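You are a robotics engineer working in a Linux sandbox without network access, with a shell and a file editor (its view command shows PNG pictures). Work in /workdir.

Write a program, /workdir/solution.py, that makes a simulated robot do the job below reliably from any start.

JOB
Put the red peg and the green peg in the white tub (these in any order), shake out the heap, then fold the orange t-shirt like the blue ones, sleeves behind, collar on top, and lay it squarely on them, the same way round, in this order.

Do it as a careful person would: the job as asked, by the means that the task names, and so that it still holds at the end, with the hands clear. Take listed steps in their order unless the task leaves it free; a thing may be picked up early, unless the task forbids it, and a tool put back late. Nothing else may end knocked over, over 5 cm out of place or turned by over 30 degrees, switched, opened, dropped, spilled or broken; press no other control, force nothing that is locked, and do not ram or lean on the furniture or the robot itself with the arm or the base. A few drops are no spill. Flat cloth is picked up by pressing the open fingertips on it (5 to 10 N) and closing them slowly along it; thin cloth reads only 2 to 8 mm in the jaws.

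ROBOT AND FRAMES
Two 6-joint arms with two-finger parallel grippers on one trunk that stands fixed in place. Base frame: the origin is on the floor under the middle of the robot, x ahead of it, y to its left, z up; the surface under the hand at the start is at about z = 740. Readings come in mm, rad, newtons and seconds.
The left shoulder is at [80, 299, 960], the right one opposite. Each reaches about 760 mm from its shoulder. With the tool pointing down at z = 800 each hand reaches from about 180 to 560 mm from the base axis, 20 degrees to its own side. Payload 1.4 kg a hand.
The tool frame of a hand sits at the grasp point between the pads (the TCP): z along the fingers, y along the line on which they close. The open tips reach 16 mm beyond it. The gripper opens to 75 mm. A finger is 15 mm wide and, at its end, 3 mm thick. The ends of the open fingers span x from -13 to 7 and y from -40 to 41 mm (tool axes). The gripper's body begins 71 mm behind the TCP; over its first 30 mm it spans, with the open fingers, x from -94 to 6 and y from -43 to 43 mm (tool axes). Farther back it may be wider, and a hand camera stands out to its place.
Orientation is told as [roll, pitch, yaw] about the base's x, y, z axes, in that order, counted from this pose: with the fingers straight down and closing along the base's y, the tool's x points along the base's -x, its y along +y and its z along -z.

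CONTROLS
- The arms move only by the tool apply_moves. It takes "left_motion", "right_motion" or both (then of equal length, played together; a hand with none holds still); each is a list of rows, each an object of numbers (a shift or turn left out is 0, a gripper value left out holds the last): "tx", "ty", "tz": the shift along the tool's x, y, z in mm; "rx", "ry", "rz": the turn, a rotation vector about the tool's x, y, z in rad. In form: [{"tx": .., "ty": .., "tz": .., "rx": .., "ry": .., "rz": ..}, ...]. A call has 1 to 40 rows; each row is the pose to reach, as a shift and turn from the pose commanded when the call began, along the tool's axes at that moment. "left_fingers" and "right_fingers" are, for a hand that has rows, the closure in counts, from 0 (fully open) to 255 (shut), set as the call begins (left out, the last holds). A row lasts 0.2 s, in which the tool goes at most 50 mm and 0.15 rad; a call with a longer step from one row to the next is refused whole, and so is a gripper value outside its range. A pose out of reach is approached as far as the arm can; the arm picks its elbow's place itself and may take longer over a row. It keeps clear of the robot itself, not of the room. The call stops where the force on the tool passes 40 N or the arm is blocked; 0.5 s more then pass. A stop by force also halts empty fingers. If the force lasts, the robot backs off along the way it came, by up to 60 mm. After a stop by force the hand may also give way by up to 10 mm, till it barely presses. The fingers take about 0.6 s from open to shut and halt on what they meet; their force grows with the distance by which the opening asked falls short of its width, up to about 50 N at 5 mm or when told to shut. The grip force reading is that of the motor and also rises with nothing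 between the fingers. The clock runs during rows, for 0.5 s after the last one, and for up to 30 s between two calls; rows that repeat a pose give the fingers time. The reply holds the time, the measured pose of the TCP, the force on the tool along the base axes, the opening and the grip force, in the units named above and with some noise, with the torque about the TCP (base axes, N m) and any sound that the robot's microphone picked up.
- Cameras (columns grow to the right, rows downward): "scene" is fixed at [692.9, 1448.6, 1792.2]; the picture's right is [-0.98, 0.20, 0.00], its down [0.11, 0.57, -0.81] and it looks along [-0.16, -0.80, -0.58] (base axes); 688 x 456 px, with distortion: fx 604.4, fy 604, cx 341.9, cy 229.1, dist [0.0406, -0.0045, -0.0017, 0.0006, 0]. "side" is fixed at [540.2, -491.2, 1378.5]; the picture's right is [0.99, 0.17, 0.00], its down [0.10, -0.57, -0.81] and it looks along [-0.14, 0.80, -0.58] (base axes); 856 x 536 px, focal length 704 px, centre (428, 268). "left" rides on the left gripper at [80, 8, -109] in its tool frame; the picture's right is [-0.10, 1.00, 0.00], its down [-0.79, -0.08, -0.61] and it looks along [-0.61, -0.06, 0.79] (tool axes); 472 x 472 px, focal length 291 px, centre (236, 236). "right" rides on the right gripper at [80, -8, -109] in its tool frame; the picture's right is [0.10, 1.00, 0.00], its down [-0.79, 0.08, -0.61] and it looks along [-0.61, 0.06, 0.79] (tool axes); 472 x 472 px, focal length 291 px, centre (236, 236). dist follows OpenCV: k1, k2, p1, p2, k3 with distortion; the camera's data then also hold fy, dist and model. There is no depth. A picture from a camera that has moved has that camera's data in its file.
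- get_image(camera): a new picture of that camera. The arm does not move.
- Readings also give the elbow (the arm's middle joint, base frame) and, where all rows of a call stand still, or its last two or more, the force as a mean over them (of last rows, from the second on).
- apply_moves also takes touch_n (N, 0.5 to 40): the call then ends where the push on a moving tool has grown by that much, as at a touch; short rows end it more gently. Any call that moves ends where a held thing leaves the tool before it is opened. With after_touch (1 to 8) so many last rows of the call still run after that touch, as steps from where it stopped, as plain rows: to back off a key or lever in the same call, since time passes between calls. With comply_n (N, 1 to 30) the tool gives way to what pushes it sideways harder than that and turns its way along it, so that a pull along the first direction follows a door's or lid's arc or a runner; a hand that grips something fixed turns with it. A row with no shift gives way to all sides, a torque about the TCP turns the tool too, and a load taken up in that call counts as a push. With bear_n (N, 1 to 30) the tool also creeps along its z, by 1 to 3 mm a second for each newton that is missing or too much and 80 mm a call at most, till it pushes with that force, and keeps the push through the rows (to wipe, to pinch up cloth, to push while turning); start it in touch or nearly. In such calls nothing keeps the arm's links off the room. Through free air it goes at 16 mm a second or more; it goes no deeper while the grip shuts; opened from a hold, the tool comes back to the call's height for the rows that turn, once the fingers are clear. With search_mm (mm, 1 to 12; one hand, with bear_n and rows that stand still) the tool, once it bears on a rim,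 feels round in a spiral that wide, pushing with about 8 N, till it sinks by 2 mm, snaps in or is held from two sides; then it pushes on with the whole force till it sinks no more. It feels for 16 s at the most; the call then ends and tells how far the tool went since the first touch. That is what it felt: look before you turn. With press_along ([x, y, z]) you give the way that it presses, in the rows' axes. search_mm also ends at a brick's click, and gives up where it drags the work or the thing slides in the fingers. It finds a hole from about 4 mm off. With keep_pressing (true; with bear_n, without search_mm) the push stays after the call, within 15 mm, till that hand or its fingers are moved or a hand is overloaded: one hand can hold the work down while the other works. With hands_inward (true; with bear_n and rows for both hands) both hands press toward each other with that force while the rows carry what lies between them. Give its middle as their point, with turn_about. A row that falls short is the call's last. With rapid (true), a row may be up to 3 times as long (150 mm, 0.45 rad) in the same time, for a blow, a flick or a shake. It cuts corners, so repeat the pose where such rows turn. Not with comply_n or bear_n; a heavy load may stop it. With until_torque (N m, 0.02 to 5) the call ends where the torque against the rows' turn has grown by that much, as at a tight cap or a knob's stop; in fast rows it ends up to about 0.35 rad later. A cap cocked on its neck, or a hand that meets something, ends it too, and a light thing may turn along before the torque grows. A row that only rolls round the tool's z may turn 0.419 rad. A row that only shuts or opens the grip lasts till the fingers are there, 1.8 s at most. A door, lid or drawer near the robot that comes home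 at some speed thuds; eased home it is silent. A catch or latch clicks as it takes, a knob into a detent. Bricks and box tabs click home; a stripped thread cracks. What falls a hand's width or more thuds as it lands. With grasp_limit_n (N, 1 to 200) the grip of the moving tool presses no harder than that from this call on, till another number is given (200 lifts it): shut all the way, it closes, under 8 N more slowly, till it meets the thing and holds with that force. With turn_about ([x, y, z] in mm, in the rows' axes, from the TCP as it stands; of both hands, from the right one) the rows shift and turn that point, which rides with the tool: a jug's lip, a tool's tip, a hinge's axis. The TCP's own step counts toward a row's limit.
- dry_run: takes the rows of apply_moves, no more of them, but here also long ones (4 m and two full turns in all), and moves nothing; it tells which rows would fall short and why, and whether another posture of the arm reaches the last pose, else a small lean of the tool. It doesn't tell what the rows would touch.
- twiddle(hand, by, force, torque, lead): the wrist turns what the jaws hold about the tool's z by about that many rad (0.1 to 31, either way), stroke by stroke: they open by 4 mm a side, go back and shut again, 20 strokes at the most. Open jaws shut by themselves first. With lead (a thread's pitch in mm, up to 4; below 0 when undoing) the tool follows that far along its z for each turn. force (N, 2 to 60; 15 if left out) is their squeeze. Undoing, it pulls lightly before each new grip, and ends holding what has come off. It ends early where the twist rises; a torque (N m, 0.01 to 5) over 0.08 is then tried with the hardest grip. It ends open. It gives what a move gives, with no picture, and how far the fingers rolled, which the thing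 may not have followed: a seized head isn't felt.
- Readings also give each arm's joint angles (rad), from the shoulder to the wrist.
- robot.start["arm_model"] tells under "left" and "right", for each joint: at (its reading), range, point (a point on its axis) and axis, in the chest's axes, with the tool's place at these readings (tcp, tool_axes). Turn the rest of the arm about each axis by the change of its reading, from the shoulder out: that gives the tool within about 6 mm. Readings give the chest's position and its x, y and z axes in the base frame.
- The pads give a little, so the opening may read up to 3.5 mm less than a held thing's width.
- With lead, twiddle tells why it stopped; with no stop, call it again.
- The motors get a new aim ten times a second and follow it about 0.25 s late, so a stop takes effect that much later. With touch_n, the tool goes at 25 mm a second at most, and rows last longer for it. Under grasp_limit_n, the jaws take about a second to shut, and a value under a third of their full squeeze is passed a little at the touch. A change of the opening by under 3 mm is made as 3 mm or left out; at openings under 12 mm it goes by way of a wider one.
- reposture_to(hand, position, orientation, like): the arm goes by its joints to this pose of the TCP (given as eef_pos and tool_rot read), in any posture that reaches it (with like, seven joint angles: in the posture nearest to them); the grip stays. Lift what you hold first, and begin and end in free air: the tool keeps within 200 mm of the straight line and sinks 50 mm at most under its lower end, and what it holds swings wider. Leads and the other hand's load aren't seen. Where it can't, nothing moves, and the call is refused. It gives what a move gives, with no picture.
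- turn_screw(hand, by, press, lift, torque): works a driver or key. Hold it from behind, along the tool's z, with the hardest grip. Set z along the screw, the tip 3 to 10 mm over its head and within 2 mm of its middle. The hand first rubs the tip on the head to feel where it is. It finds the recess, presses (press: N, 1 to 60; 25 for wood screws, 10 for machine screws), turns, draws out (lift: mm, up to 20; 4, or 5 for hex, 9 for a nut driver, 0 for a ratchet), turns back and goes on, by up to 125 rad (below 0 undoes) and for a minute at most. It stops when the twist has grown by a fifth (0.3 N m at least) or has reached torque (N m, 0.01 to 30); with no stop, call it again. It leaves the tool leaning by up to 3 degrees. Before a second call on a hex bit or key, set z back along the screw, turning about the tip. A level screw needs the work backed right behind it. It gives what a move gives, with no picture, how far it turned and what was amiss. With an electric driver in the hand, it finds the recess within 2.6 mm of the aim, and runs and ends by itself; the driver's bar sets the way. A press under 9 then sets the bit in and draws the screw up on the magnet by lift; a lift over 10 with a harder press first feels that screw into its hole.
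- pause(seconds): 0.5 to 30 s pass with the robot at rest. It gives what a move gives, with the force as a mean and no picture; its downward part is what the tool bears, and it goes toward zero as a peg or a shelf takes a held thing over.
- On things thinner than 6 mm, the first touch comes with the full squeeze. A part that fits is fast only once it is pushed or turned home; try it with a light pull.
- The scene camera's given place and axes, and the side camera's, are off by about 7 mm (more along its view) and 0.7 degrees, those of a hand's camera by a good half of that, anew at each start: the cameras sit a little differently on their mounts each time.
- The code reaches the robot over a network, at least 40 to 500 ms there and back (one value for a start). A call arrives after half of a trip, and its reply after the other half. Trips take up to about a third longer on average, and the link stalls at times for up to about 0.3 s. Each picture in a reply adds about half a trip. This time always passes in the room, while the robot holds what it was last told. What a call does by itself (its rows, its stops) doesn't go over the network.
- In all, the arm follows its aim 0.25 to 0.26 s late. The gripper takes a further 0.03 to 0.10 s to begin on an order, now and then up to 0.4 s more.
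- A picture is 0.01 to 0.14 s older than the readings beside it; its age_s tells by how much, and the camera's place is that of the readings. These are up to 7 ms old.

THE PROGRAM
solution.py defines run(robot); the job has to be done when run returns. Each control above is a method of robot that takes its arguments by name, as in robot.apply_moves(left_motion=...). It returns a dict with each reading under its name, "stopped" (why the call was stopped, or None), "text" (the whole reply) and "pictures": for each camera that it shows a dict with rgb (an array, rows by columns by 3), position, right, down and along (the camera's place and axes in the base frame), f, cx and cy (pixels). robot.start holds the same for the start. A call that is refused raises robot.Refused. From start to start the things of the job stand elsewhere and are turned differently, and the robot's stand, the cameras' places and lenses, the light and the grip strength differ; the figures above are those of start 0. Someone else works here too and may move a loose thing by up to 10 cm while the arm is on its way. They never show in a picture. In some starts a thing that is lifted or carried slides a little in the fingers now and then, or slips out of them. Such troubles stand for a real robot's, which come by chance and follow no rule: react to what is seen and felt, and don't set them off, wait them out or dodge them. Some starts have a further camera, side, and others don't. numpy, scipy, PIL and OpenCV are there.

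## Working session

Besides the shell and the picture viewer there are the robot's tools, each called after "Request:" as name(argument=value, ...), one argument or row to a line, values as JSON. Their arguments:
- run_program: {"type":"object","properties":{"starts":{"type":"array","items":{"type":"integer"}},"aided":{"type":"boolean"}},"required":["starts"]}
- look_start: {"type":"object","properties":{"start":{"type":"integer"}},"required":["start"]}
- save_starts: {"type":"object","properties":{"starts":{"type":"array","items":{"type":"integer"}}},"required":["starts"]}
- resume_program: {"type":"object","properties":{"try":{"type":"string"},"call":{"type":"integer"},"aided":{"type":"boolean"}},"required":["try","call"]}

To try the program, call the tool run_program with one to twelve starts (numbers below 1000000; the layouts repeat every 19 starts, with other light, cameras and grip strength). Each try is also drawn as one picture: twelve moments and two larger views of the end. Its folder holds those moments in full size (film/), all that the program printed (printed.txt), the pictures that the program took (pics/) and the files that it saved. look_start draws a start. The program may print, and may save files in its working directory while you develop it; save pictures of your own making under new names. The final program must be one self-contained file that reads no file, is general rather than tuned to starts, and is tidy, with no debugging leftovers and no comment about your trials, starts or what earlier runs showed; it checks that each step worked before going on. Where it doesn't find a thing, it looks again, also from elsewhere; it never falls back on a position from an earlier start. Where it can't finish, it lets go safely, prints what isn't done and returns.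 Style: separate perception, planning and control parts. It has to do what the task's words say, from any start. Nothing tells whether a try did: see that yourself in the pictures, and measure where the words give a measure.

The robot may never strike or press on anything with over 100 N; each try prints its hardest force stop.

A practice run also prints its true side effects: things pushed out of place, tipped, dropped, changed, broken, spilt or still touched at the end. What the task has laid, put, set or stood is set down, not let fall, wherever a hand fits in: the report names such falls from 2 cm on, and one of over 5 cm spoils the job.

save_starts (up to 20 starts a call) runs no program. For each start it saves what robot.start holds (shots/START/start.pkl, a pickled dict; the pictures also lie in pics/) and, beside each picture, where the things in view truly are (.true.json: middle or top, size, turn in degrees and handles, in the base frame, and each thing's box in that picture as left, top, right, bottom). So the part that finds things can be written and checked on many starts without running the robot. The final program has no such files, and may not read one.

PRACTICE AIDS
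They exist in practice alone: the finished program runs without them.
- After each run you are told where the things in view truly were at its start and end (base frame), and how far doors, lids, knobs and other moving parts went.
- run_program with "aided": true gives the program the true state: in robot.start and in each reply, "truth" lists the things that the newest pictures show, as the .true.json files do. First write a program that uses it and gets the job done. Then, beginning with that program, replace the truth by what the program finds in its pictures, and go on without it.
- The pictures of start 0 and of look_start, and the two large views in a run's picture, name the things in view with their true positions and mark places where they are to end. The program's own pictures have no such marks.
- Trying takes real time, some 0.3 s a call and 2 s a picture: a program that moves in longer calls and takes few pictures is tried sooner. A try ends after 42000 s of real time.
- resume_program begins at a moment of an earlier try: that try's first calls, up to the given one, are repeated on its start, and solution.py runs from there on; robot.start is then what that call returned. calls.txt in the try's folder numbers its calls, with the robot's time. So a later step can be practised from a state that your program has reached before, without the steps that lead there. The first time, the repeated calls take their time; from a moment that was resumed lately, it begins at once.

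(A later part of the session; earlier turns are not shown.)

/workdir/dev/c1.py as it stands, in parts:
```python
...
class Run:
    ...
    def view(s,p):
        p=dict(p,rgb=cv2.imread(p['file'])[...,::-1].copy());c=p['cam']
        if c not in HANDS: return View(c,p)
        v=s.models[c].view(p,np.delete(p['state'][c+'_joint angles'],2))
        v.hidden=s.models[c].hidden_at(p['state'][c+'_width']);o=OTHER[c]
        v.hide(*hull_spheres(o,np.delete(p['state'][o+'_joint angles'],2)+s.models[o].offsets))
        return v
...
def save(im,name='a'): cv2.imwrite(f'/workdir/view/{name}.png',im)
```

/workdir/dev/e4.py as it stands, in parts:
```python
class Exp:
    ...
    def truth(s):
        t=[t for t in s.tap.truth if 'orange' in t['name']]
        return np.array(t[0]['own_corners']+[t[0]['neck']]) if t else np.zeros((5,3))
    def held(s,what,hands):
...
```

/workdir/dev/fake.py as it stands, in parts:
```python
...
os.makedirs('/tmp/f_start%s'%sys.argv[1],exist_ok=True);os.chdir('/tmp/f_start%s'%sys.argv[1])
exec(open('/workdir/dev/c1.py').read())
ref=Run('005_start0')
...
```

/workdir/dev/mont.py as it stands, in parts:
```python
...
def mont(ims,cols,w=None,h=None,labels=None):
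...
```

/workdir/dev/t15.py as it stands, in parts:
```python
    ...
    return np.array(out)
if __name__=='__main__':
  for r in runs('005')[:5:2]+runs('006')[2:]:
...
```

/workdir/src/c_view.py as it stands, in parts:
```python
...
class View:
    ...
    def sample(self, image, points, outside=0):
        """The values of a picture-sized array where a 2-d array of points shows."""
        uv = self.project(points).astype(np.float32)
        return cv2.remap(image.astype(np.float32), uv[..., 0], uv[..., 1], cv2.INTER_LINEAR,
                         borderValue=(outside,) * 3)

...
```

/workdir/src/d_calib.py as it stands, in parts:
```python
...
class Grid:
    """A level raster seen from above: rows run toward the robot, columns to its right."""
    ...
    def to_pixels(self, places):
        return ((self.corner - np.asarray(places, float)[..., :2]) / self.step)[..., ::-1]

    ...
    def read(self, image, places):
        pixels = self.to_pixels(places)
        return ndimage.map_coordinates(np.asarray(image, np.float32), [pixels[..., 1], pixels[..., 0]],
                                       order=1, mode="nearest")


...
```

View /workdir/view/a.png

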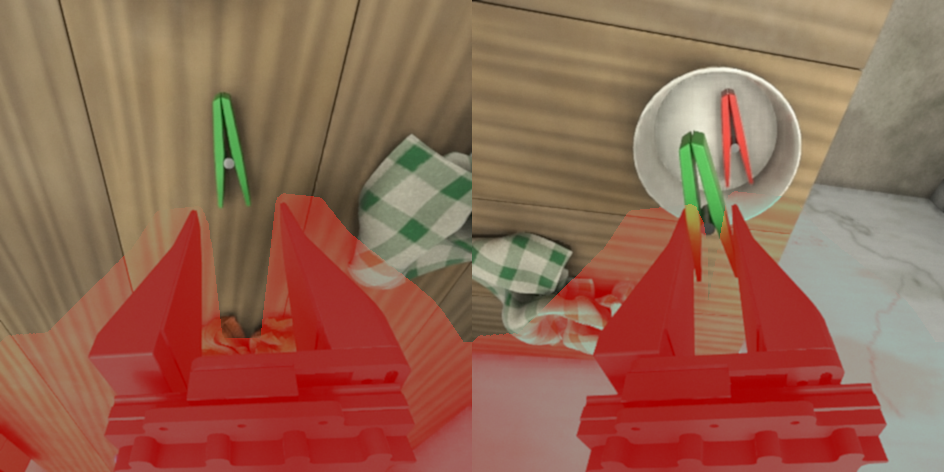

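Request:
run_program(
  starts=[0,1,2,3,4,5,6,7,8,9,10,11],
  aided=true,
)

```text
start 0: the program ran to its end; ended at 125 s after 80 calls; force stops 1, the hardest at 44 N; side effects: child tee is still touched; picture: runs/007_start0/film.png
truly, at the start (base frame, mm): red peg middle [489.0, 261.0, 748.0], turned -97.0 degrees; peg tub top [537.0, 406.0, 744.0], turned -81.0 degrees; green peg middle [546.0, 273.0, 748.0], turned -96.0 degrees; orange t-shirt middle [582.0, -11.0, 767.0], its own corners (two of the hem, then the upper outer ends) [[598.0, -42.0, 745.0], [603.0, -15.0, 741.0], [671.0, 49.0, 741.0], [486.0, -34.0, 742.0]], the middle of its top edge [570.0, 34.0, 743.0], 22% lying open; white tub middle [537.0, 406.0, 763.0], turned -81.0 degrees
truly, at the end (base frame, mm): red peg middle [537.0, 429.0, 752.0], turned -162.0 degrees; peg tub top [538.0, 408.0, 744.0], turned -81.0 degrees; green peg middle [538.0, 396.0, 752.0], turned -169.0 degrees; orange t-shirt middle [397.0, 58.0, 760.0], its own corners (two of the hem, then the upper outer ends) [[357.0, -133.0, 742.0], [364.0, -7.0, 758.0], [391.0, 284.0, 825.0], [491.0, -142.0, 758.0]], the middle of its top edge [342.0, 59.0, 759.0], 37% lying open; white tub middle [538.0, 408.0, 763.0], turned -81.0 degrees; folded blue t-shirt middle [508.0, -384.0, 771.0], turned -63.0 degrees; folded blue t-shirt middle [521.0, -389.0, 750.0], turned -66.0 degrees; green soap bar middle [363.0, 405.0, 539.0], turned -88.0 degrees; blue tray middle [425.0, 355.0, 526.0], turned -90.0 degrees; scouring powder box middle [487.0, 405.0, 543.0], turned -91.0 degrees; checked towel middle [737.0, 301.0, 765.0], its own corners [[777.0, 392.0, 741.0], [727.0, 292.0, 741.0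], [696.0, 199.0, 741.0], [822.0, 328.0, 741.0]], 23% lying open
EXC

start 1: the program ran to its end; ended at 93 s after 80 calls; force stops 1, the hardest at 71 N; side effects: child tee is still touched; picture: runs/007_start1/film.png
truly, at the start (base frame, mm): red peg middle [465.0, 284.0, 748.0], turned -111.0 degrees; peg tub top [515.0, 426.0, 744.0], turned -75.0 degrees; green peg middle [572.0, 292.0, 748.0], turned -123.0 degrees; orange t-shirt middle [598.0, -9.0, 769.0], its own corners (two of the hem, then the upper outer ends) [[635.0, -25.0, 741.0], [584.0, -28.0, 741.0], [483.0, -28.0, 741.0], [639.0, 50.0, 741.0]], the middle of its top edge [576.0, -17.0, 789.0], 20% lying open; white tub middle [515.0, 426.0, 763.0], turned -75.0 degrees
truly, at the end (base frame, mm): red peg middle [509.0, 448.0, 752.0], turned 19.0 degrees; peg tub top [520.0, 429.0, 744.0], turned -74.0 degrees; green peg middle [525.0, 417.0, 752.0], turned -163.0 degrees; orange t-shirt middle [408.0, -159.0, 777.0], its own corners (two of the hem, then the upper outer ends) [[377.0, 15.0, 742.0], [322.0, -137.0, 742.0], [339.0, -286.0, 837.0], [388.0, -14.0, 783.0]], the middle of its top edge [418.0, -238.0, 816.0], 28% lying open; folded blue t-shirt middle [500.0, -391.0, 771.0], turned -112.0 degrees; folded blue t-shirt middle [505.0, -398.0, 750.0], turned -115.0 degrees; white tub middle [520.0, 429.0, 763.0], turned -74.0 degrees
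EXC

start 2: the program ran to its end; ended at 125 s after 79 calls; force stops 1, the hardest at 67 N; side effects: child tee is still touched; picture: runs/007_start2/film.png
truly, at the start (base frame, mm): red peg middle [479.0, 268.0, 748.0], turned -103.0 degrees; peg tub top [539.0, 408.0, 744.0], turned -84.0 degrees; green peg middle [537.0, 265.0, 748.0], turned -89.0 degrees; orange t-shirt middle [572.0, -11.0, 769.0], its own corners (two of the hem, then the upper outer ends) [[535.0, 5.0, 741.0], [586.0, 8.0, 741.0], [687.0, 8.0, 741.0], [531.0, -70.0, 741.0]], the middle of its top edge [594.0, -3.0, 789.0], 20% lying open; white tub middle [539.0, 408.0, 763.0], turned -84.0 degrees; folded blue t-shirt middle [464.0, -398.0, 771.0], turned -60.0 degrees
truly, at the end (base frame, mm): red peg middle [535.0, 430.0, 752.0], turned -164.0 degrees; peg tub top [538.0, 408.0, 744.0], turned -84.0 degrees; green peg middle [541.0, 397.0, 752.0], turned 10.0 degrees; orange t-shirt middle [404.0, -231.0, 778.0], its own corners (two of the hem, then the upper outer ends) [[330.0, -120.0, 742.0], [431.0, -66.0, 742.0], [440.0, -196.0, 741.0], [380.0, -224.0, 810.0]], the middle of its top edge [399.0, -275.0, 753.0], 23% lying open; folded blue t-shirt middle [464.0, -399.0, 771.0], turned -60.0 degrees; folded blue t-shirt middle [476.0, -403.0, 750.0], turned -62.0 degrees
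EXC

start 3: the program ran to its end; ended at 81 s after 66 calls; force stops 1, the hardest at 42 N; side effects: child tee is still touched; picture: runs/007_start3/film.png
truly, at the start (base frame, mm): red peg middle [504.0, 269.0, 748.0], turned -95.0 degrees; peg tub top [525.0, 423.0, 744.0], turned -68.0 degrees; green peg middle [572.0, 278.0, 748.0], turned -69.0 degrees; orange t-shirt middle [572.0, -1.0, 770.0], its own corners (two of the hem, then the upper outer ends) [[580.0, -72.0, 742.0], [574.0, -17.0, 741.0], [674.0, 35.0, 741.0], [497.0, -61.0, 741.0]], the middle of its top edge [599.0, 84.0, 745.0], 20% lying open; white tub middle [525.0, 423.0, 763.0], turned -68.0 degrees
truly, at the end (base frame, mm): red peg middle [526.0, 449.0, 752.0], turned -165.0 degrees; peg tub top [528.0, 425.0, 744.0], turned -68.0 degrees; green peg middle [530.0, 416.0, 752.0], turned 17.0 degrees; orange t-shirt middle [572.0, -1.0, 766.0], its own corners (two of the hem, then the upper outer ends) [[581.0, -72.0, 742.0], [574.0, -17.0, 741.0], [674.0, 35.0, 741.0], [498.0, -61.0, 741.0]], the middle of its top edge [600.0, 86.0, 744.0], 20% lying open; folded blue t-shirt middle [485.0, -407.0, 771.0], turned -73.0 degrees; folded blue t-shirt middle [499.0, -407.0, 750.0], turned -76.0 degrees; checked towel middle [737.0, 301.0, 765.0], its own corners [[777.0, 392.0, 741.0], [727.0, 292.0, 741.0], [696.0, 199.0, 741.0], [822.0, 328.0, 741.0]], 23% lying open
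EXC

start 4: the program ran to its end; ended at 174 s after 114 calls; force stops 0; side effects: none; picture: runs/007_start4/film.png
truly, at the start (base frame, mm): red peg middle [479.0, 275.0, 748.0], turned -105.0 degrees; peg tub top [507.0, 416.0, 744.0], turned -59.0 degrees; green peg middle [548.0, 275.0, 748.0], turned -57.0 degrees; orange t-shirt middle [598.0, -9.0, 769.0], its own corners (two of the hem, then the upper outer ends) [[635.0, -25.0, 741.0], [584.0, -28.0, 741.0], [483.0, -28.0, 741.0], [639.0, 50.0, 741.0]], the middle of its top edge [576.0, -17.0, 789.0], 20% lying open; white tub middle [507.0, 416.0, 763.0], turned -59.0 degrees; folded blue t-shirt middle [464.0, -374.0, 771.0], turned -103.0 degrees
truly, at the end (base frame, mm): red peg middle [502.0, 436.0, 752.0], turned -166.0 degrees; peg tub top [506.0, 416.0, 744.0], turned -59.0 degrees; green peg middle [505.0, 404.0, 752.0], turned 10.0 degrees; orange t-shirt middle [443.0, -5.0, 749.0], its own corners (two of the hem, then the upper outer ends) [[280.0, 138.0, 756.0], [292.0, -129.0, 747.0], [468.0, -124.0, 749.0], [515.0, 93.0, 741.0]], the middle of its top edge [633.0, -7.0, 742.0], 63% lying open

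start 5: the program ran to its end; ended at 94 s after 64 calls; force stops 1, the hardest at 60 N; side effects: child tee is still touched; picture: runs/007_start5/film.png
truly, at the start (base frame, mm): red peg middle [486.0, 298.0, 748.0], turned -76.0 degrees; peg tub top [520.0, 434.0, 744.0], turned -95.0 degrees; green peg middle [558.0, 270.0, 748.0], turned -116.0 degrees; orange t-shirt middle [588.0, -9.0, 767.0], its own corners (two of the hem, then the upper outer ends) [[572.0, 22.0, 745.0], [567.0, -5.0, 741.0], [499.0, -69.0, 741.0], [684.0, 14.0, 742.0]], the middle of its top edge [600.0, -54.0, 743.0], 22% lying open; white tub middle [520.0, 434.0, 763.0], turned -95.0 degrees
truly, at the end (base frame, mm): red peg middle [516.0, 455.0, 752.0], turned 24.0 degrees; peg tub top [526.0, 436.0, 744.0], turned -97.0 degrees; green peg middle [527.0, 424.0, 752.0], turned -165.0 degrees; orange t-shirt middle [589.0, -8.0, 767.0], its own corners (two of the hem, then the upper outer ends) [[571.0, 22.0, 745.0], [567.0, -5.0, 741.0], [500.0, -69.0, 741.0], [684.0, 14.0, 742.0]], the middle of its top edge [600.0, -53.0, 743.0], 22% lying open; folded blue t-shirt middle [487.0, -383.0, 771.0], turned -60.0 degrees; folded blue t-shirt middle [499.0, -388.0, 750.0], turned -62.0 degrees; checked towel middle [737.0, 301.0, 765.0], its own corners [[777.0, 392.0, 741.0], [727.0, 292.0, 741.0], [696.0, 199.0, 741.0], [822.0, 328.0, 741.0]], 23% lying open
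EXC

start 6: the program ran to its end; ended at 154 s after 88 calls; force stops 1, the hardest at 53 N; side effects: child tee is still touched; picture: runs/007_start6/film.png
truly, at the start (base frame, mm): red peg middle [483.0, 269.0, 748.0], turned -86.0 degrees; peg tub top [505.0, 418.0, 744.0], turned -72.0 degrees; green peg middle [539.0, 270.0, 748.0], turned -81.0 degrees; orange t-shirt middle [582.0, -11.0, 767.0], its own corners (two of the hem, then the upper outer ends) [[598.0, -42.0, 745.0], [603.0, -15.0, 741.0], [671.0, 49.0, 741.0], [486.0, -34.0, 742.0]], the middle of its top edge [570.0, 34.0, 743.0], 22% lying open; white tub middle [505.0, 418.0, 763.0], turned -72.0 degrees
truly, at the end (base frame, mm): red peg middle [504.0, 439.0, 752.0], turned 19.0 degrees; peg tub top [512.0, 420.0, 744.0], turned -72.0 degrees; green peg middle [513.0, 406.0, 752.0], turned 9.0 degrees; orange t-shirt middle [353.0, 21.0, 755.0], its own corners (two of the hem, then the upper outer ends) [[498.0, -129.0, 745.0], [281.0, -180.0, 766.0], [413.0, 55.0, 755.0], [278.0, 67.0, 771.0]], the middle of its top edge [297.0, 154.0, 759.0], 42% lying open; folded blue t-shirt middle [466.0, -367.0, 771.0], turned -82.0 degrees; folded blue t-shirt middle [480.0, -369.0, 750.0], turned -85.0 degrees; white tub middle [512.0, 420.0, 763.0], turned -72.0 degrees
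EXC

start 7: the program ran to its end; ended at 160 s after 98 calls; force stops 1, the hardest at 52 N; side effects: child tee is still touched; picture: runs/007_start7/film.png
truly, at the start (base frame, mm): red peg middle [514.0, 251.0, 748.0], turned -89.0 degrees; peg tub top [509.0, 434.0, 744.0], turned -78.0 degrees; green peg middle [578.0, 283.0, 748.0], turned -80.0 degrees; orange t-shirt middle [598.0, -19.0, 770.0], its own corners (two of the hem, then the upper outer ends) [[590.0, 52.0, 742.0], [596.0, -3.0, 741.0], [496.0, -55.0, 741.0], [673.0, 41.0, 741.0]], the middle of its top edge [571.0, -104.0, 745.0], 20% lying open; white tub middle [509.0, 434.0, 763.0], turned -78.0 degrees
truly, at the end (base frame, mm): red peg middle [675.0, 231.0, 751.0], turned -13.0 degrees; peg tub top [509.0, 434.0, 744.0], turned -78.0 degrees; green peg middle [660.0, 216.0, 755.0], turned -27.0 degrees; orange t-shirt middle [403.0, 136.0, 770.0], its own corners (two of the hem, then the upper outer ends) [[384.0, 78.0, 742.0], [378.0, -74.0, 742.0], [417.0, 37.0, 741.0], [353.0, 289.0, 843.0]], the middle of its top edge [360.0, 159.0, 755.0], 35% lying open; white tub middle [509.0, 434.0, 763.0], turned -78.0 degrees; folded blue t-shirt middle [493.0, -359.0, 771.0], turned -103.0 degrees; folded blue t-shirt middle [501.0, -371.0, 750.0], turned -106.0 degrees; checked towel middle [736.0, 300.0, 763.0], its own corners [[777.0, 392.0, 741.0], [727.0, 292.0, 741.0], [656.0, 187.0, 741.0], [822.0, 329.0, 741.0]], 25% lying open
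EXC

start 8: the program ran to its end; ended at 148 s after 97 calls; force stops 1, the hardest at 88 N; side effects: none; picture: runs/007_start8/film.png
truly, at the start (base frame, mm): red peg middle [485.0, 281.0, 748.0], turned -87.0 degrees; peg tub top [486.0, 412.0, 744.0], turned -79.0 degrees; green peg middle [562.0, 255.0, 748.0], turned -88.0 degrees; orange t-shirt middle [588.0, -9.0, 767.0], its own corners (two of the hem, then the upper outer ends) [[572.0, 22.0, 745.0], [567.0, -5.0, 741.0], [499.0, -69.0, 741.0], [684.0, 14.0, 742.0]], the middle of its top edge [600.0, -54.0, 743.0], 22% lying open; white tub middle [486.0, 412.0, 763.0], turned -79.0 degrees; folded blue t-shirt middle [481.0, -371.0, 771.0], turned -80.0 degrees
truly, at the end (base frame, mm): red peg middle [477.0, 433.0, 752.0], turned 23.0 degrees; peg tub top [487.0, 415.0, 744.0], turned -78.0 degrees; green peg middle [486.0, 404.0, 752.0], turned 15.0 degrees; orange t-shirt middle [411.0, 33.0, 747.0], its own corners (two of the hem, then the upper outer ends) [[285.0, -157.0, 750.0], [517.0, -202.0, 742.0], [643.0, 108.0, 747.0], [312.0, 188.0, 765.0]], the middle of its top edge [410.0, 164.0, 742.0], 77% lying open; folded blue t-shirt middle [482.0, -371.0, 771.0], turned -80.0 degrees; folded blue t-shirt middle [495.0, -371.0, 750.0], turned -83.0 degrees
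EXC

start 9: the program ran to its end; ended at 91 s after 78 calls; force stops 1, the hardest at 40 N; side effects: child tee is still touched; picture: runs/007_start9/film.png
truly, at the start (base frame, mm): red peg middle [502.0, 278.0, 748.0], turned -82.0 degrees; peg tub top [541.0, 408.0, 744.0], turned -87.0 degrees; green peg middle [585.0, 250.0, 748.0], turned -83.0 degrees; orange t-shirt middle [572.0, -1.0, 770.0], its own corners (two of the hem, then the upper outer ends) [[580.0, -72.0, 742.0], [574.0, -17.0, 741.0], [674.0, 35.0, 741.0], [497.0, -61.0, 741.0]], the middle of its top edge [599.0, 84.0, 745.0], 20% lying open; white tub middle [541.0, 408.0, 763.0], turned -87.0 degrees; folded blue t-shirt middle [479.0, -355.0, 771.0], turned -83.0 degrees
truly, at the end (base frame, mm): red peg middle [545.0, 419.0, 752.0], turned 13.0 degrees; peg tub top [541.0, 408.0, 744.0], turned -87.0 degrees; green peg middle [544.0, 392.0, 753.0], turned -5.0 degrees; orange t-shirt middle [407.0, -165.0, 778.0], its own corners (two of the hem, then the upper outer ends) [[374.0, -217.0, 742.0], [459.0, 3.0, 742.0], [330.0, -31.0, 741.0], [381.0, -280.0, 837.0]], the middle of its top edge [387.0, -142.0, 753.0], 26% lying open; folded blue t-shirt middle [479.0, -355.0, 771.0], turned -83.0 degrees; folded blue t-shirt middle [493.0, -357.0, 750.0], turned -86.0 degrees; checked towel middle [737.0, 301.0, 765.0], its own corners [[777.0, 392.0, 741.0], [727.0, 292.0, 741.0], [696.0, 199.0, 741.0], [822.0, 328.0, 741.0]], 23% lying open; white tub middle [541.0, 408.0, 763.0], turned -87.0 degrees
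EXC

start 10: the program ran to its end; ended at 182 s after 114 calls; force stops 0; side effects: none; picture: runs/007_start10/film.png
truly, at the start (base frame, mm): red peg middle [502.0, 283.0, 748.0], turned -92.0 degrees; peg tub top [487.0, 412.0, 744.0], turned -92.0 degrees; green peg middle [578.0, 281.0, 748.0], turned -105.0 degrees; orange t-shirt middle [598.0, -19.0, 770.0], its own corners (two of the hem, then the upper outer ends) [[590.0, 52.0, 742.0], [596.0, -3.0, 741.0], [496.0, -55.0, 741.0], [673.0, 41.0, 741.0]], the middle of its top edge [571.0, -104.0, 745.0], 20% lying open; brown carton back wall middle [425.0, 34.0, 675.0], turned to 89.8 degrees (shut 90.0, open 0.0); white tub middle [487.0, 412.0, 763.0], turned -92.0 degrees; folded blue t-shirt middle [475.0, -374.0, 771.0], turned -94.0 degrees; folded blue t-shirt middle [485.0, -386.0, 750.0], turned -96.0 degrees
truly, at the end (base frame, mm): red peg middle [483.0, 434.0, 752.0], turned -159.0 degrees; peg tub top [487.0, 413.0, 744.0], turned -92.0 degrees; green peg middle [487.0, 400.0, 752.0], turned -163.0 degrees; orange t-shirt middle [340.0, -40.0, 762.0], its own corners (two of the hem, then the upper outer ends) [[299.0, -115.0, 789.0], [296.0, 83.0, 757.0], [431.0, -104.0, 766.0], [384.0, -60.0, 741.0]], the middle of its top edge [266.0, -96.0, 742.0], 21% lying open
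truly, parts that move: brown carton back wall turns from 90 (shut) to 0 (open) degrees: 89.8 at the start, 89.8 to 89.8 on the way, 89.8 at the end

start 11: the program ran to its end; ended at 90 s after 71 calls; force stops 0; side effects: child tee is still touched; picture: runs/007_start11/film.png
truly, at the start (base frame, mm): red peg middle [496.0, 209.0, 748.0], turned -77.0 degrees; peg tub top [515.0, 356.0, 744.0], turned -100.0 degrees; green peg middle [584.0, 219.0, 748.0], turned -87.0 degrees; orange t-shirt middle [588.0, -59.0, 767.0], its own corners (two of the hem, then the upper outer ends) [[572.0, -28.0, 745.0], [567.0, -55.0, 741.0], [499.0, -119.0, 741.0], [684.0, -36.0, 742.0]], the middle of its top edge [600.0, -104.0, 743.0], 22% lying open; white tub middle [515.0, 356.0, 763.0], turned -100.0 degrees
truly, at the end (base frame, mm): red peg middle [514.0, 382.0, 752.0], turned 9.0 degrees; peg tub top [520.0, 359.0, 744.0], turned -100.0 degrees; green peg middle [522.0, 349.0, 752.0], turned -176.0 degrees; orange t-shirt middle [449.0, -317.0, 804.0], its own corners (two of the hem, then the upper outer ends) [[424.0, -241.0, 742.0], [427.0, -322.0, 781.0], [357.0, -338.0, 832.0], [471.0, -230.0, 741.0]], the middle of its top edge [431.0, -344.0, 747.0], 15% lying open; folded blue t-shirt middle [493.0, -430.0, 771.0], turned -74.0 degrees; folded blue t-shirt middle [507.0, -429.0, 750.0], turned -77.0 degrees
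EXC
```

```bash
cd /workdir; for s in 4 8 10; do echo == $s; grep -v "^ \|Trace" runs/007_start$s/notes.txt | cut -c1-170 ; done;  for s in 0 1 2 3 5 6 7 9 11; do echo == $s; grep -i "STOP\|trouble\|pinch " runs/007_start$s/notes.txt | grep -v "^ \|Trouble: the force" | cut -c1-170 ; done
```

```text
== 4
[41 47s 1m] red in
[60 75s 1m] green in
[65 83s 3m] pinch [748.02] ('right', [5.3, 0.7, 4.0], 5.0, 8.7)
[68 87s 5m] hang ('right', 4.5, [473, 325, 17, 420, 195]) span 269
[70 91s 6m] trail ('right', 4.5, [404, 262, 12, 327, 129]) span 622
[70 91s 6m] length 409
[72 96s 9m] pinch [743.26] ('left', [-2.2, -7.1, 0.3], 7.6, 8.5)
[77 104s 13m] hang ('left', 3.9, [76, 285, 427, 204, 311]) span 263
[79 108s 14m] trail ('left', 3.4, [66, 203, 398, 114, 280]) span 619
[79 108s 14m] length 396
[81 114s 17m] pinch [743.03] ('right', [1.9, 5.0, 0.9], 2.5, 9.0)
[83 118s 18m] spread ('left', 3.4, [71, 285, 410, 192, 313]) ('right', 2.5, [460, 331, 13, 433, 210]) span 410
[83 118s 18m] asked 416 [-1.8  1.5 -5.3] [-1.3  1.1 -2.2]
[88 126s 20m] laid diagonal 762 [0.54]
[88 126s 20m] chosen [268.  72. 388.  88. 171.] [446. 314.   5. 442. 236.]
[90 133s 21m] pinch [740.72 745.02] ('left', [-10.1, -0.8, -1.1], 3.6, 8.6) ('right', [11.7, 7.5, 3.1], 2.8, 11.3)
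[92 138s 23m] spread ('left', 3.4, [332, 443, 395, 89, 171]) ('right', 2.8, [474, 326, 26, 408, 238]) span 392
[92 138s 23m] asked 510 [  4.7 -12.    8.1] [1.5 8.8 2.3]
[97 146s 25m] laid sleeves 1066 [0.73]
[99 151s 26m] pinch [741.38 743.92] ('left', [-10.1, -2.8, -1.4], 6.2, 10.5) ('right', [-4.5, 8.0, 1.6], 3.9, 8.7)
[101 155s 27m] spread ('left', 3.6, [13, 252, 420, 327, 394]) ('right', 3.9, [255, 5, 321, 425, 401]) span 256
[101 155s 27m] asked 320 [ 0.1 -3.8 -3.3] [5.  6.  7.9]
[106 163s 29m] laid hem 928 [0.63]
[114 174s 29m] end
== 8
[41 47s 1m] red in
[59 74s 2m] green in
[64 81s 3m] pinch [742.2] ('right', [6.1, 7.6, -0.7], 4.5, 8.5)
[67 86s 5m] hang ('right', 4.2, [452, 293, 17, 453, 245]) span 256
[69 89s 6m] trail ('right', 4.1, [331, 154, 14, 384, 164]) span 613
[69 89s 6m] length 394
[71 94s 9m] pinch [744.39] ('left', [-0.2, -9.1, 1.7], 3.4, 10.4)
[76 103s 13m] hang ('left', 3.2, [343, 488, 444, 15, 219]) span 254
[78 106s 14m] trail ('left', 3.1, [214, 441, 435, 13, 230]) span 611
[78 106s 14m] length 446
[80 112s 16m] pinch [742.92] ('right', [0.4, 10.1, 0.9], 4.9, 10.7)
[82 115s 17m] spread ('left', 3.1, [345, 466, 454, 16, 249]) ('right', 4.8, [214, 15, 25, 450, 221]) span 453
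[82 115s 17m] asked 466 [-3.2 -1.3 -4.4] [4.2 3.5 6.6]
[87 124s 20m] laid diagonal 552 [0.39]
[87 124s 20m] chosen [  7. 284. 275. 330. 105.] [346. 476. 455.  14. 260.]
[89 129s 21m] pinch [744.66 741.05] ('left', [5.9, -6.8, 3.2], 2.7, 10.1) ('right', [-11.0, -1.2, -1.9], 2.7, 9.4)
[91 134s 22m] spread ('left', 2.7, [386, 500, 411, 19, 201]) ('right', 2.7, [7, 279, 466, 388, 325]) span 392
[91 134s 22m] asked 510 [ -4.3  -7.3 -10.7] [ 2.  10.   4.8]
[96 143s 25m] laid sleeves 1149 [0.77]
[97 148s 25m] STOP stopped in row 23 (right hand): the force on the tool passed its limit at 88 N (the readings are from after the stop); the commanded pose is now the me
<run_path>.Trouble: stopped in row 23 (right hand): the force on the tool passed its limit at 88 N (the readings are from after the stop); the commanded pose is now the m

== 10
[41 48s 1m] red in
[60 78s 2m] green in
[65 86s 3m] pinch [740.39] ('right', [7.1, 7.8, -1.6], 6.2, 7.5)
[68 91s 5m] hang ('right', 3.6, [449, 297, 28, 435, 221]) span 270
[70 95s 7m] trail ('right', 3.6, [314, 247, 38, 382, 166]) span 624
[70 95s 7m] length 392
[72 99s 9m] pinch [743.12] ('left', [2.7, -10.7, 1.4], 7.0, 10.5)
[77 108s 13m] hang ('left', 3.6, [294, 456, 443, 10, 233]) span 239
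[79 112s 14m] trail ('left', 3.6, [286, 351, 381, 6, 203]) span 603
[79 112s 14m] length 395
[81 118s 17m] pinch [744.14] ('right', [-1.7, 11.7, 2.1], 4.8, 8.7)
[83 121s 18m] spread ('left', 3.6, [304, 432, 451, 14, 241]) ('right', 3.6, [284, 46, 123, 403, 267]) span 404
[83 121s 18m] asked 415 [ 4.3 -4.2  7.3] [6.1 3.6 9.6]
[88 130s 21m] laid diagonal 609 [0.45]
[88 130s 21m] chosen [  0. 243. 203. 284.  67.] [293. 395. 445.  16. 226.]
[90 136s 22m] pinch [746.23 742.26] ('left', [3.4, -9.0, 4.1], 4.6, 9.5) ('right', [-12.7, -2.0, -0.2], 7.2, 10.8)
[92 141s 24m] spread ('left', 4.0, [341, 441, 384, 31, 282]) ('right', 3.2, [7, 280, 197, 344, 70]) span 348
[92 141s 24m] asked 510 [ -0.5 -11.2  -4.6] [-1.5 14.  -0.3]
[97 150s 27m] laid sleeves 539 [0.39]
[99 156s 28m] pinch [747.69 743.05] ('left', [-6.5, -2.2, 5.0], 3.0, 8.1) ('right', [15.0, 8.9, 1.0], 3.0, 9.3)
[101 162s 30m] spread ('left', 2.8, [225, 11, 279, 312, 184]) ('right', 3.0, [20, 216, 167, 261, 53]) span 222
[101 162s 30m] asked 320 [-1.5 -4.7 -7.5] [ 4.4 10.8  7.2]
[106 171s 33m] laid hem 282 [0.21]
[114 181s 33m] end
== 0
[65 94s 3m] pinch [749.87] ('right', [8.3, 7.3, 4.3], 2.4, 8.4)
[72 108s 9m] pinch [743.46] ('left', [6.0, -13.2, 1.9], 3.6, 9.3)
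[80 125s 15m] STOP stopped in row 12 (right hand): the force on the tool passed its limit at 44 N (the readings are from after the stop); the commanded pose is now the me
<run_path>.Trouble: stopped in row 12 (right hand): the force on the tool passed its limit at 44 N (the readings are from after the stop); the commanded pose is now the m
== 1
[74 82s 3m] pinch [741.97] ('right', [-1.2, 0.1, -0.3], 6.3, 8.9)
[80 93s 9m] STOP stopped in row 9 (left hand): the force on the tool passed its limit at 71 N (the readings are from after the stop); the commanded pose is now the measur
<run_path>.Trouble: stopped in row 9 (left hand): the force on the tool passed its limit at 71 N (the readings are from after the stop); the commanded pose is now the mea
== 2
[73 111s 4m] pinch [747.18] ('right', [6.3, 8.9, 3.4], 5.8, 10.3)
[79 125s 11m] STOP stopped in row 11 (left hand): the force on the tool passed its limit at 67 N (the readings are from after the stop); the commanded pose is now the mea
<run_path>.Trouble: stopped in row 11 (left hand): the force on the tool passed its limit at 67 N (the readings are from after the stop); the commanded pose is now the me
== 3
[66 81s 2m] STOP stopped in row 11 (right hand): the force on the tool passed its limit at 42 N (the readings are from after the stop); the commanded pose is now the meas
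<run_path>.Trouble: stopped in row 11 (right hand): the force on the tool passed its limit at 42 N (the readings are from after the stop); the commanded pose is now the m
== 5
[64 94s 2m] STOP stopped in row 12 (right hand): the force on the tool passed its limit at 60 N (the readings are from after the stop); the commanded pose is now the meas
<run_path>.Trouble: stopped in row 12 (right hand): the force on the tool passed its limit at 60 N (the readings are from after the stop); the commanded pose is now the m
== 6
[64 99s 4m] pinch [749.38] ('right', [10.4, 11.0, 6.9], 3.1, 9.9)
[71 114s 11m] pinch [745.41] ('left', [12.7, -8.3, 3.0], 4.2, 8.9)
[80 133s 19m] pinch [742.23] ('right', [4.8, 8.3, -0.1], 3.8, 9.9)
[88 154s 24m] STOP stopped in row 17 (right hand): the force on the tool passed its limit at 53 N (the readings are from after the stop); the commanded pose is now the me
<run_path>.Trouble: stopped in row 17 (right hand): the force on the tool passed its limit at 53 N (the readings are from after the stop); the commanded pose is now the m
== 7
[55 80s 2m] trouble the green peg is no longer there
[83 130s 5m] pinch [744.05] ('right', [-3.6, 8.0, 1.4], 7.0, 10.1)
[90 143s 12m] pinch [742.2] ('left', [-2.7, -2.3, 0.1], 27.6, 9.2)
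[98 160s 19m] STOP stopped in row 8 (right hand): the force on the tool passed its limit at 52 N (the readings are from after the stop); the commanded pose is now the mea
<run_path>.Trouble: stopped in row 8 (right hand): the force on the tool passed its limit at 52 N (the readings are from after the stop); the commanded pose is now the me
== 9
[72 82s 3m] pinch [741.94] ('right', [3.3, -3.3, -0.5], 7.4, 9.8)
[78 91s 8m] STOP stopped in row 9 (left hand): the force on the tool passed its limit at 40 N (the readings are from after the stop); the commanded pose is now the measur
<run_path>.Trouble: stopped in row 9 (left hand): the force on the tool passed its limit at 40 N (the readings are from after the stop); the commanded pose is now the mea
== 11
[66 83s 3m] pinch [744.15] ('right', [8.9, -2.5, 1.5], 10.2, 8.5)
<run_path>.Trouble: a place is out of reach
```

```bash
cd /workdir && grep STOP runs/007_start8/notes.txt; cat > dev/v1.py <<'E'
exec(open('/workdir/dev/c1.py').read())
def keys_of(p):
    t=[t for t in (p.get('truth') or []) if 'orange' in t['name']]
    return np.array(t[0]['own_corners']+[t[0]['neck']]) if t else None
def ortho(r,p,g,marks=True):
    v=r.view(p);im=v.sample(v.rgb,g.points)[...,::-1].astype(np.uint8).copy();K=keys_of(p)
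    if K is not None and marks:
        for k,n in zip(K,('h','H','s','S','n')):
            q=g.to_pixels(k).astype(int).tolist();cv2.circle(im,q,3,(255,255,255),-1);cv2.putText(im,n,(q[0]+4,q[1]),0,0.5,(255,255,255),1)
    return im
if __name__=='__main__':
    ims=[];lab=[];g=Grid((150,780),(-315,315),1.5,745)
    for n in sys.argv[1:]:
        r=Run(n);last=None
        for p in r.pics:
            t=p['tag']
            if t and (t=='trail' or t.startswith('laid') and t!=last): ims.append(ortho(r,p,g));lab.append(n[9:]+' '+t)
            last=t
    save(mont(ims,5,390,390,lab))
E
python3 dev/v1.py 007_start4 007_start10 007_start8
```

```text
[97 148s 25m] STOP stopped in row 23 (right hand): the force on the tool passed its limit at 88 N (the readings are from after the stop); the commanded pose is now the measured one
```

View /workdir/view/a.png

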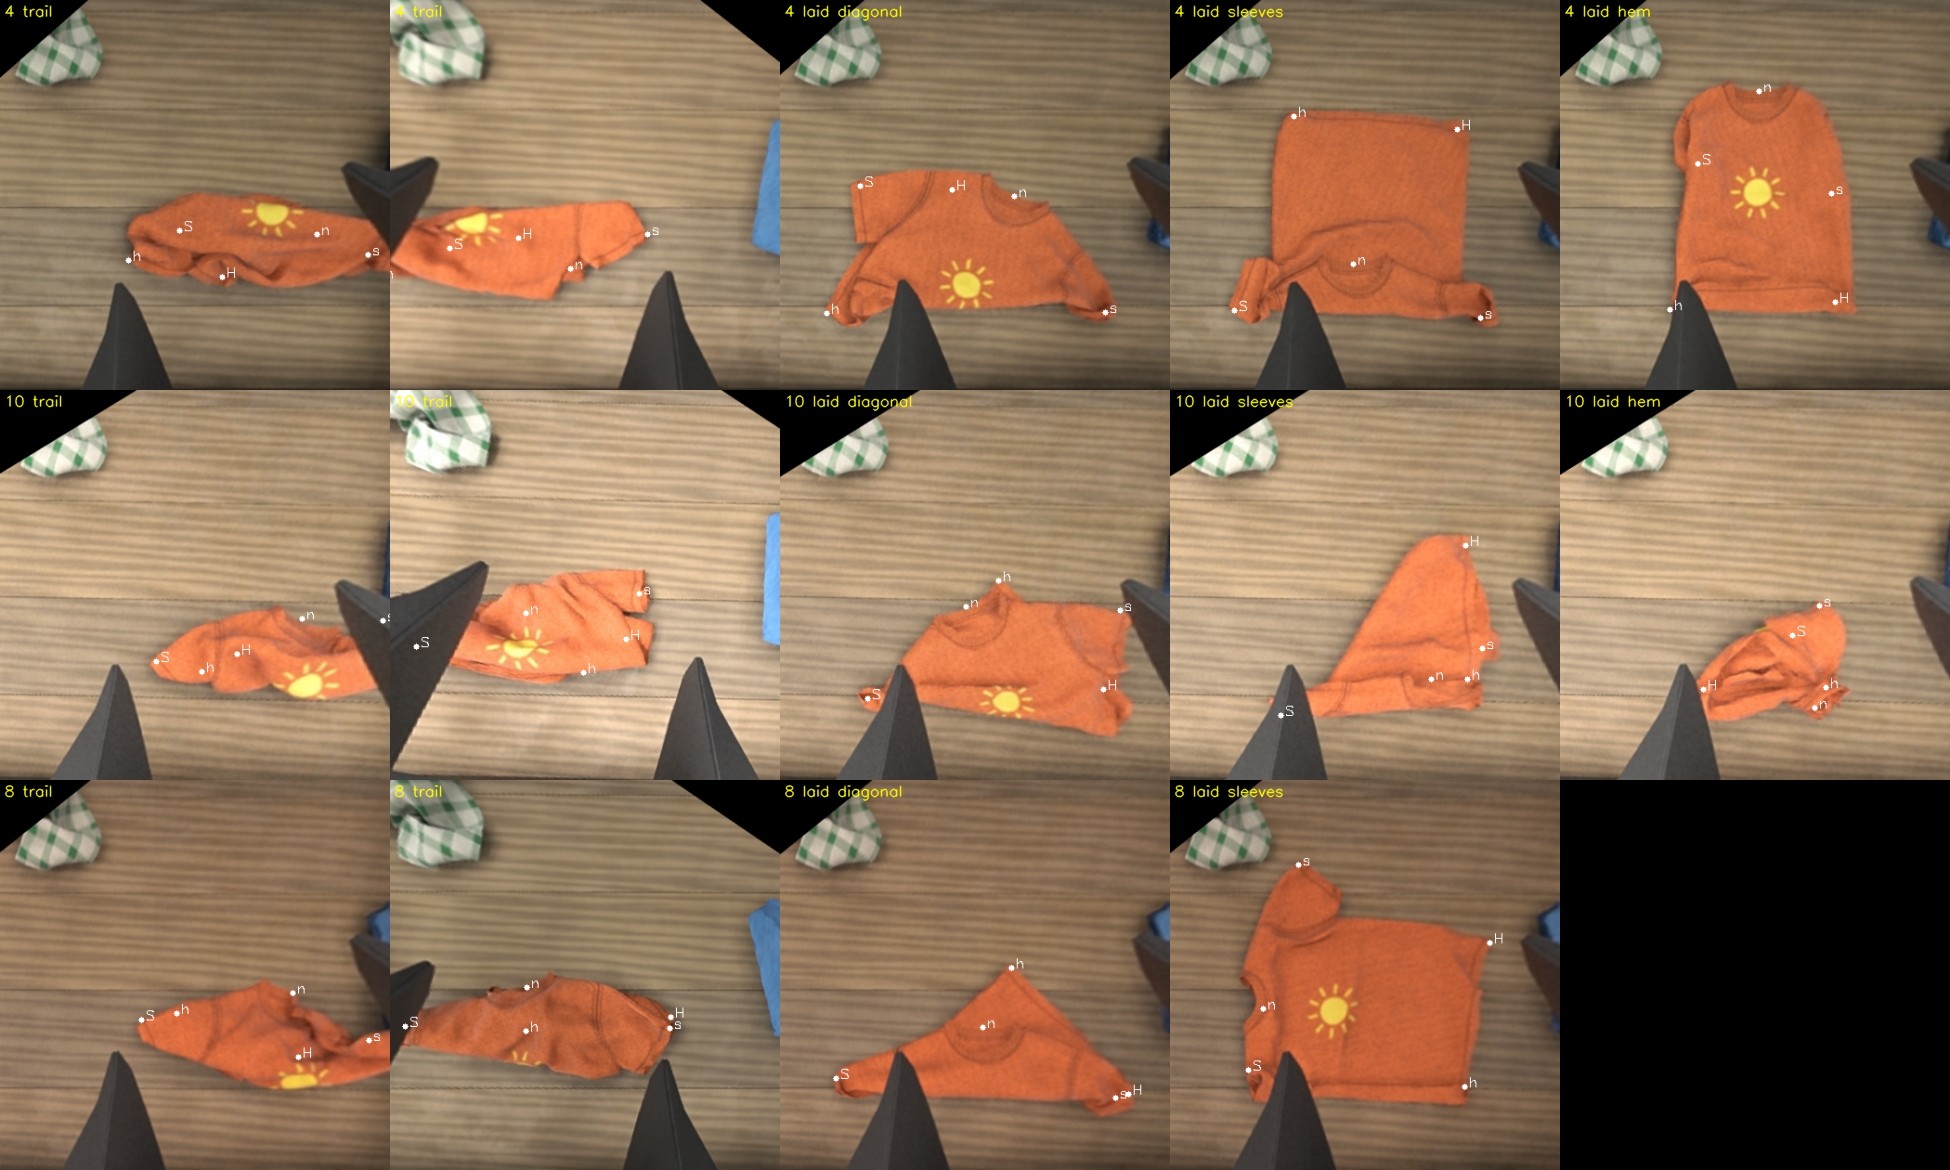

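View /workdir/runs/007_start4/film.png

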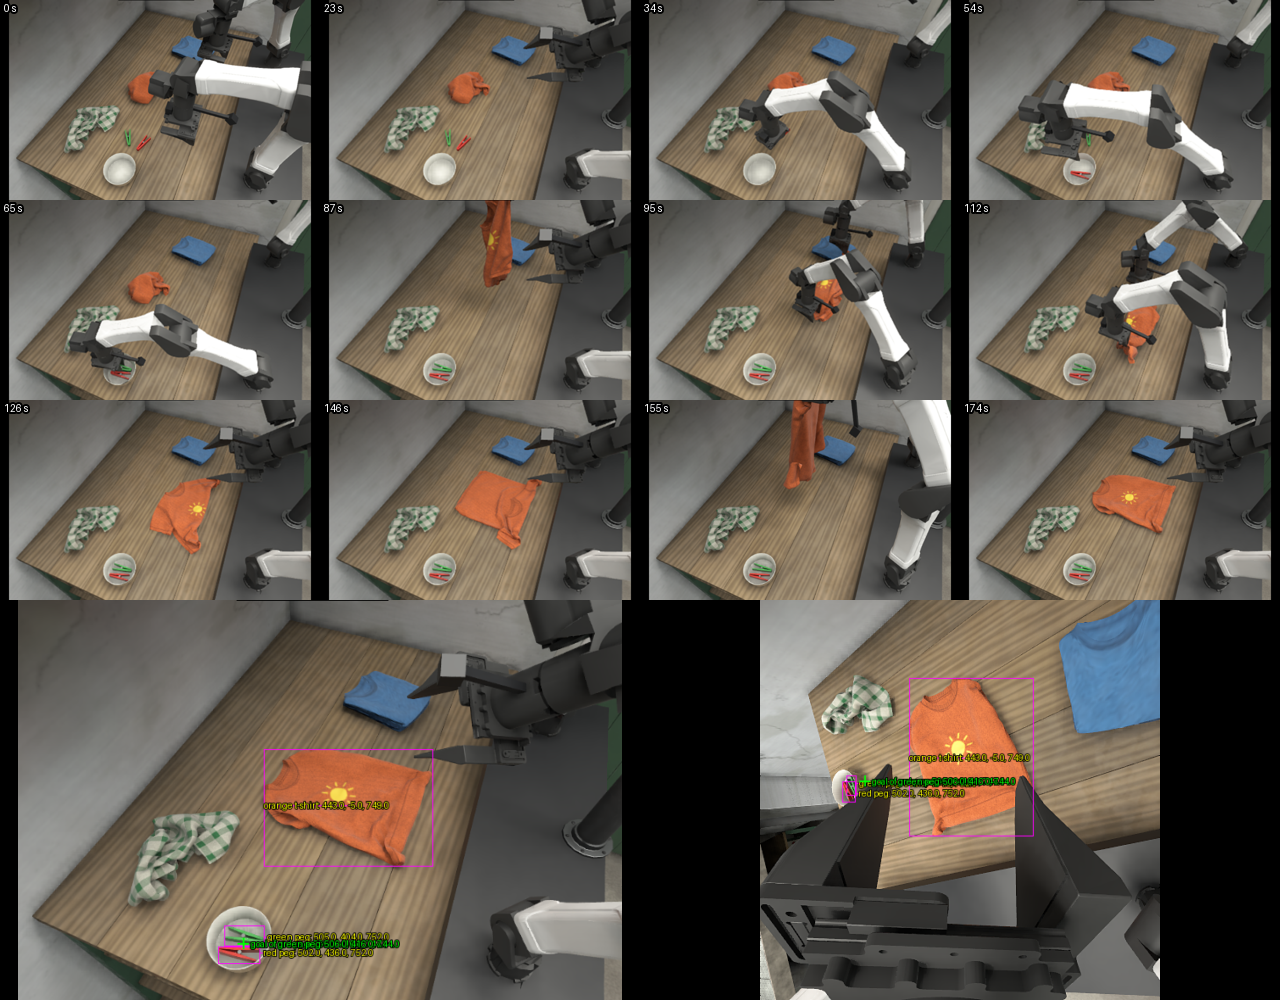

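```bash
cd /workdir && cat > dev/v2.py <<'E'
exec(open('/workdir/dev/v1.py').read().split("if __name__")[0])
def gridded(r,p,g):
    im=ortho(r,p,g)
    for x in range(200,800,50):
        for y in range(-300,301,50):
            q=g.to_pixels((x,y)).astype(int).tolist();cv2.drawMarker(im,q,(255,255,0),0,5)
            if x%100==0 and y==200 or y%100==0 and x==250: cv2.putText(im,f'{x},{y}',q,0,0.4,(255,255,0),1)
    return im
g=Grid((230,690),(-260,270),0.62,745)
r=Run('007_start4');r8=Run('007_start8')
f=lambda r,t,k=0:[p for p in r.pics if p['tag']==t][k]
save(mont([gridded(r,f(r,'close'),g),gridded(r,f(r,'laid diagonal',1),g),gridded(r8,f(r8,'laid sleeves',1),g),gridded(r,f(r,'laid sleeves',1),g)],2))
save(mont([cv2.imread(f(r,t,k)['file']) for t,k in (('hang',0),('held hem',0),('held sleeves',0))]+[cv2.imread(x) for x in sorted(glob.glob('runs/007_start7/pics/*left.png'))[9:15]],3,480,380),'b')
E
python3 dev/v2.py; cut -c1-150 runs/007_start7/notes.txt | head -4
```

```text
[47 66s 2m] red in
[55 80s 2m] trouble the green peg is no longer there
[78 118s 3m] green in
[83 130s 5m] pinch [744.05] ('right', [-3.6, 8.0, 1.4], 7.0, 10.1)
```

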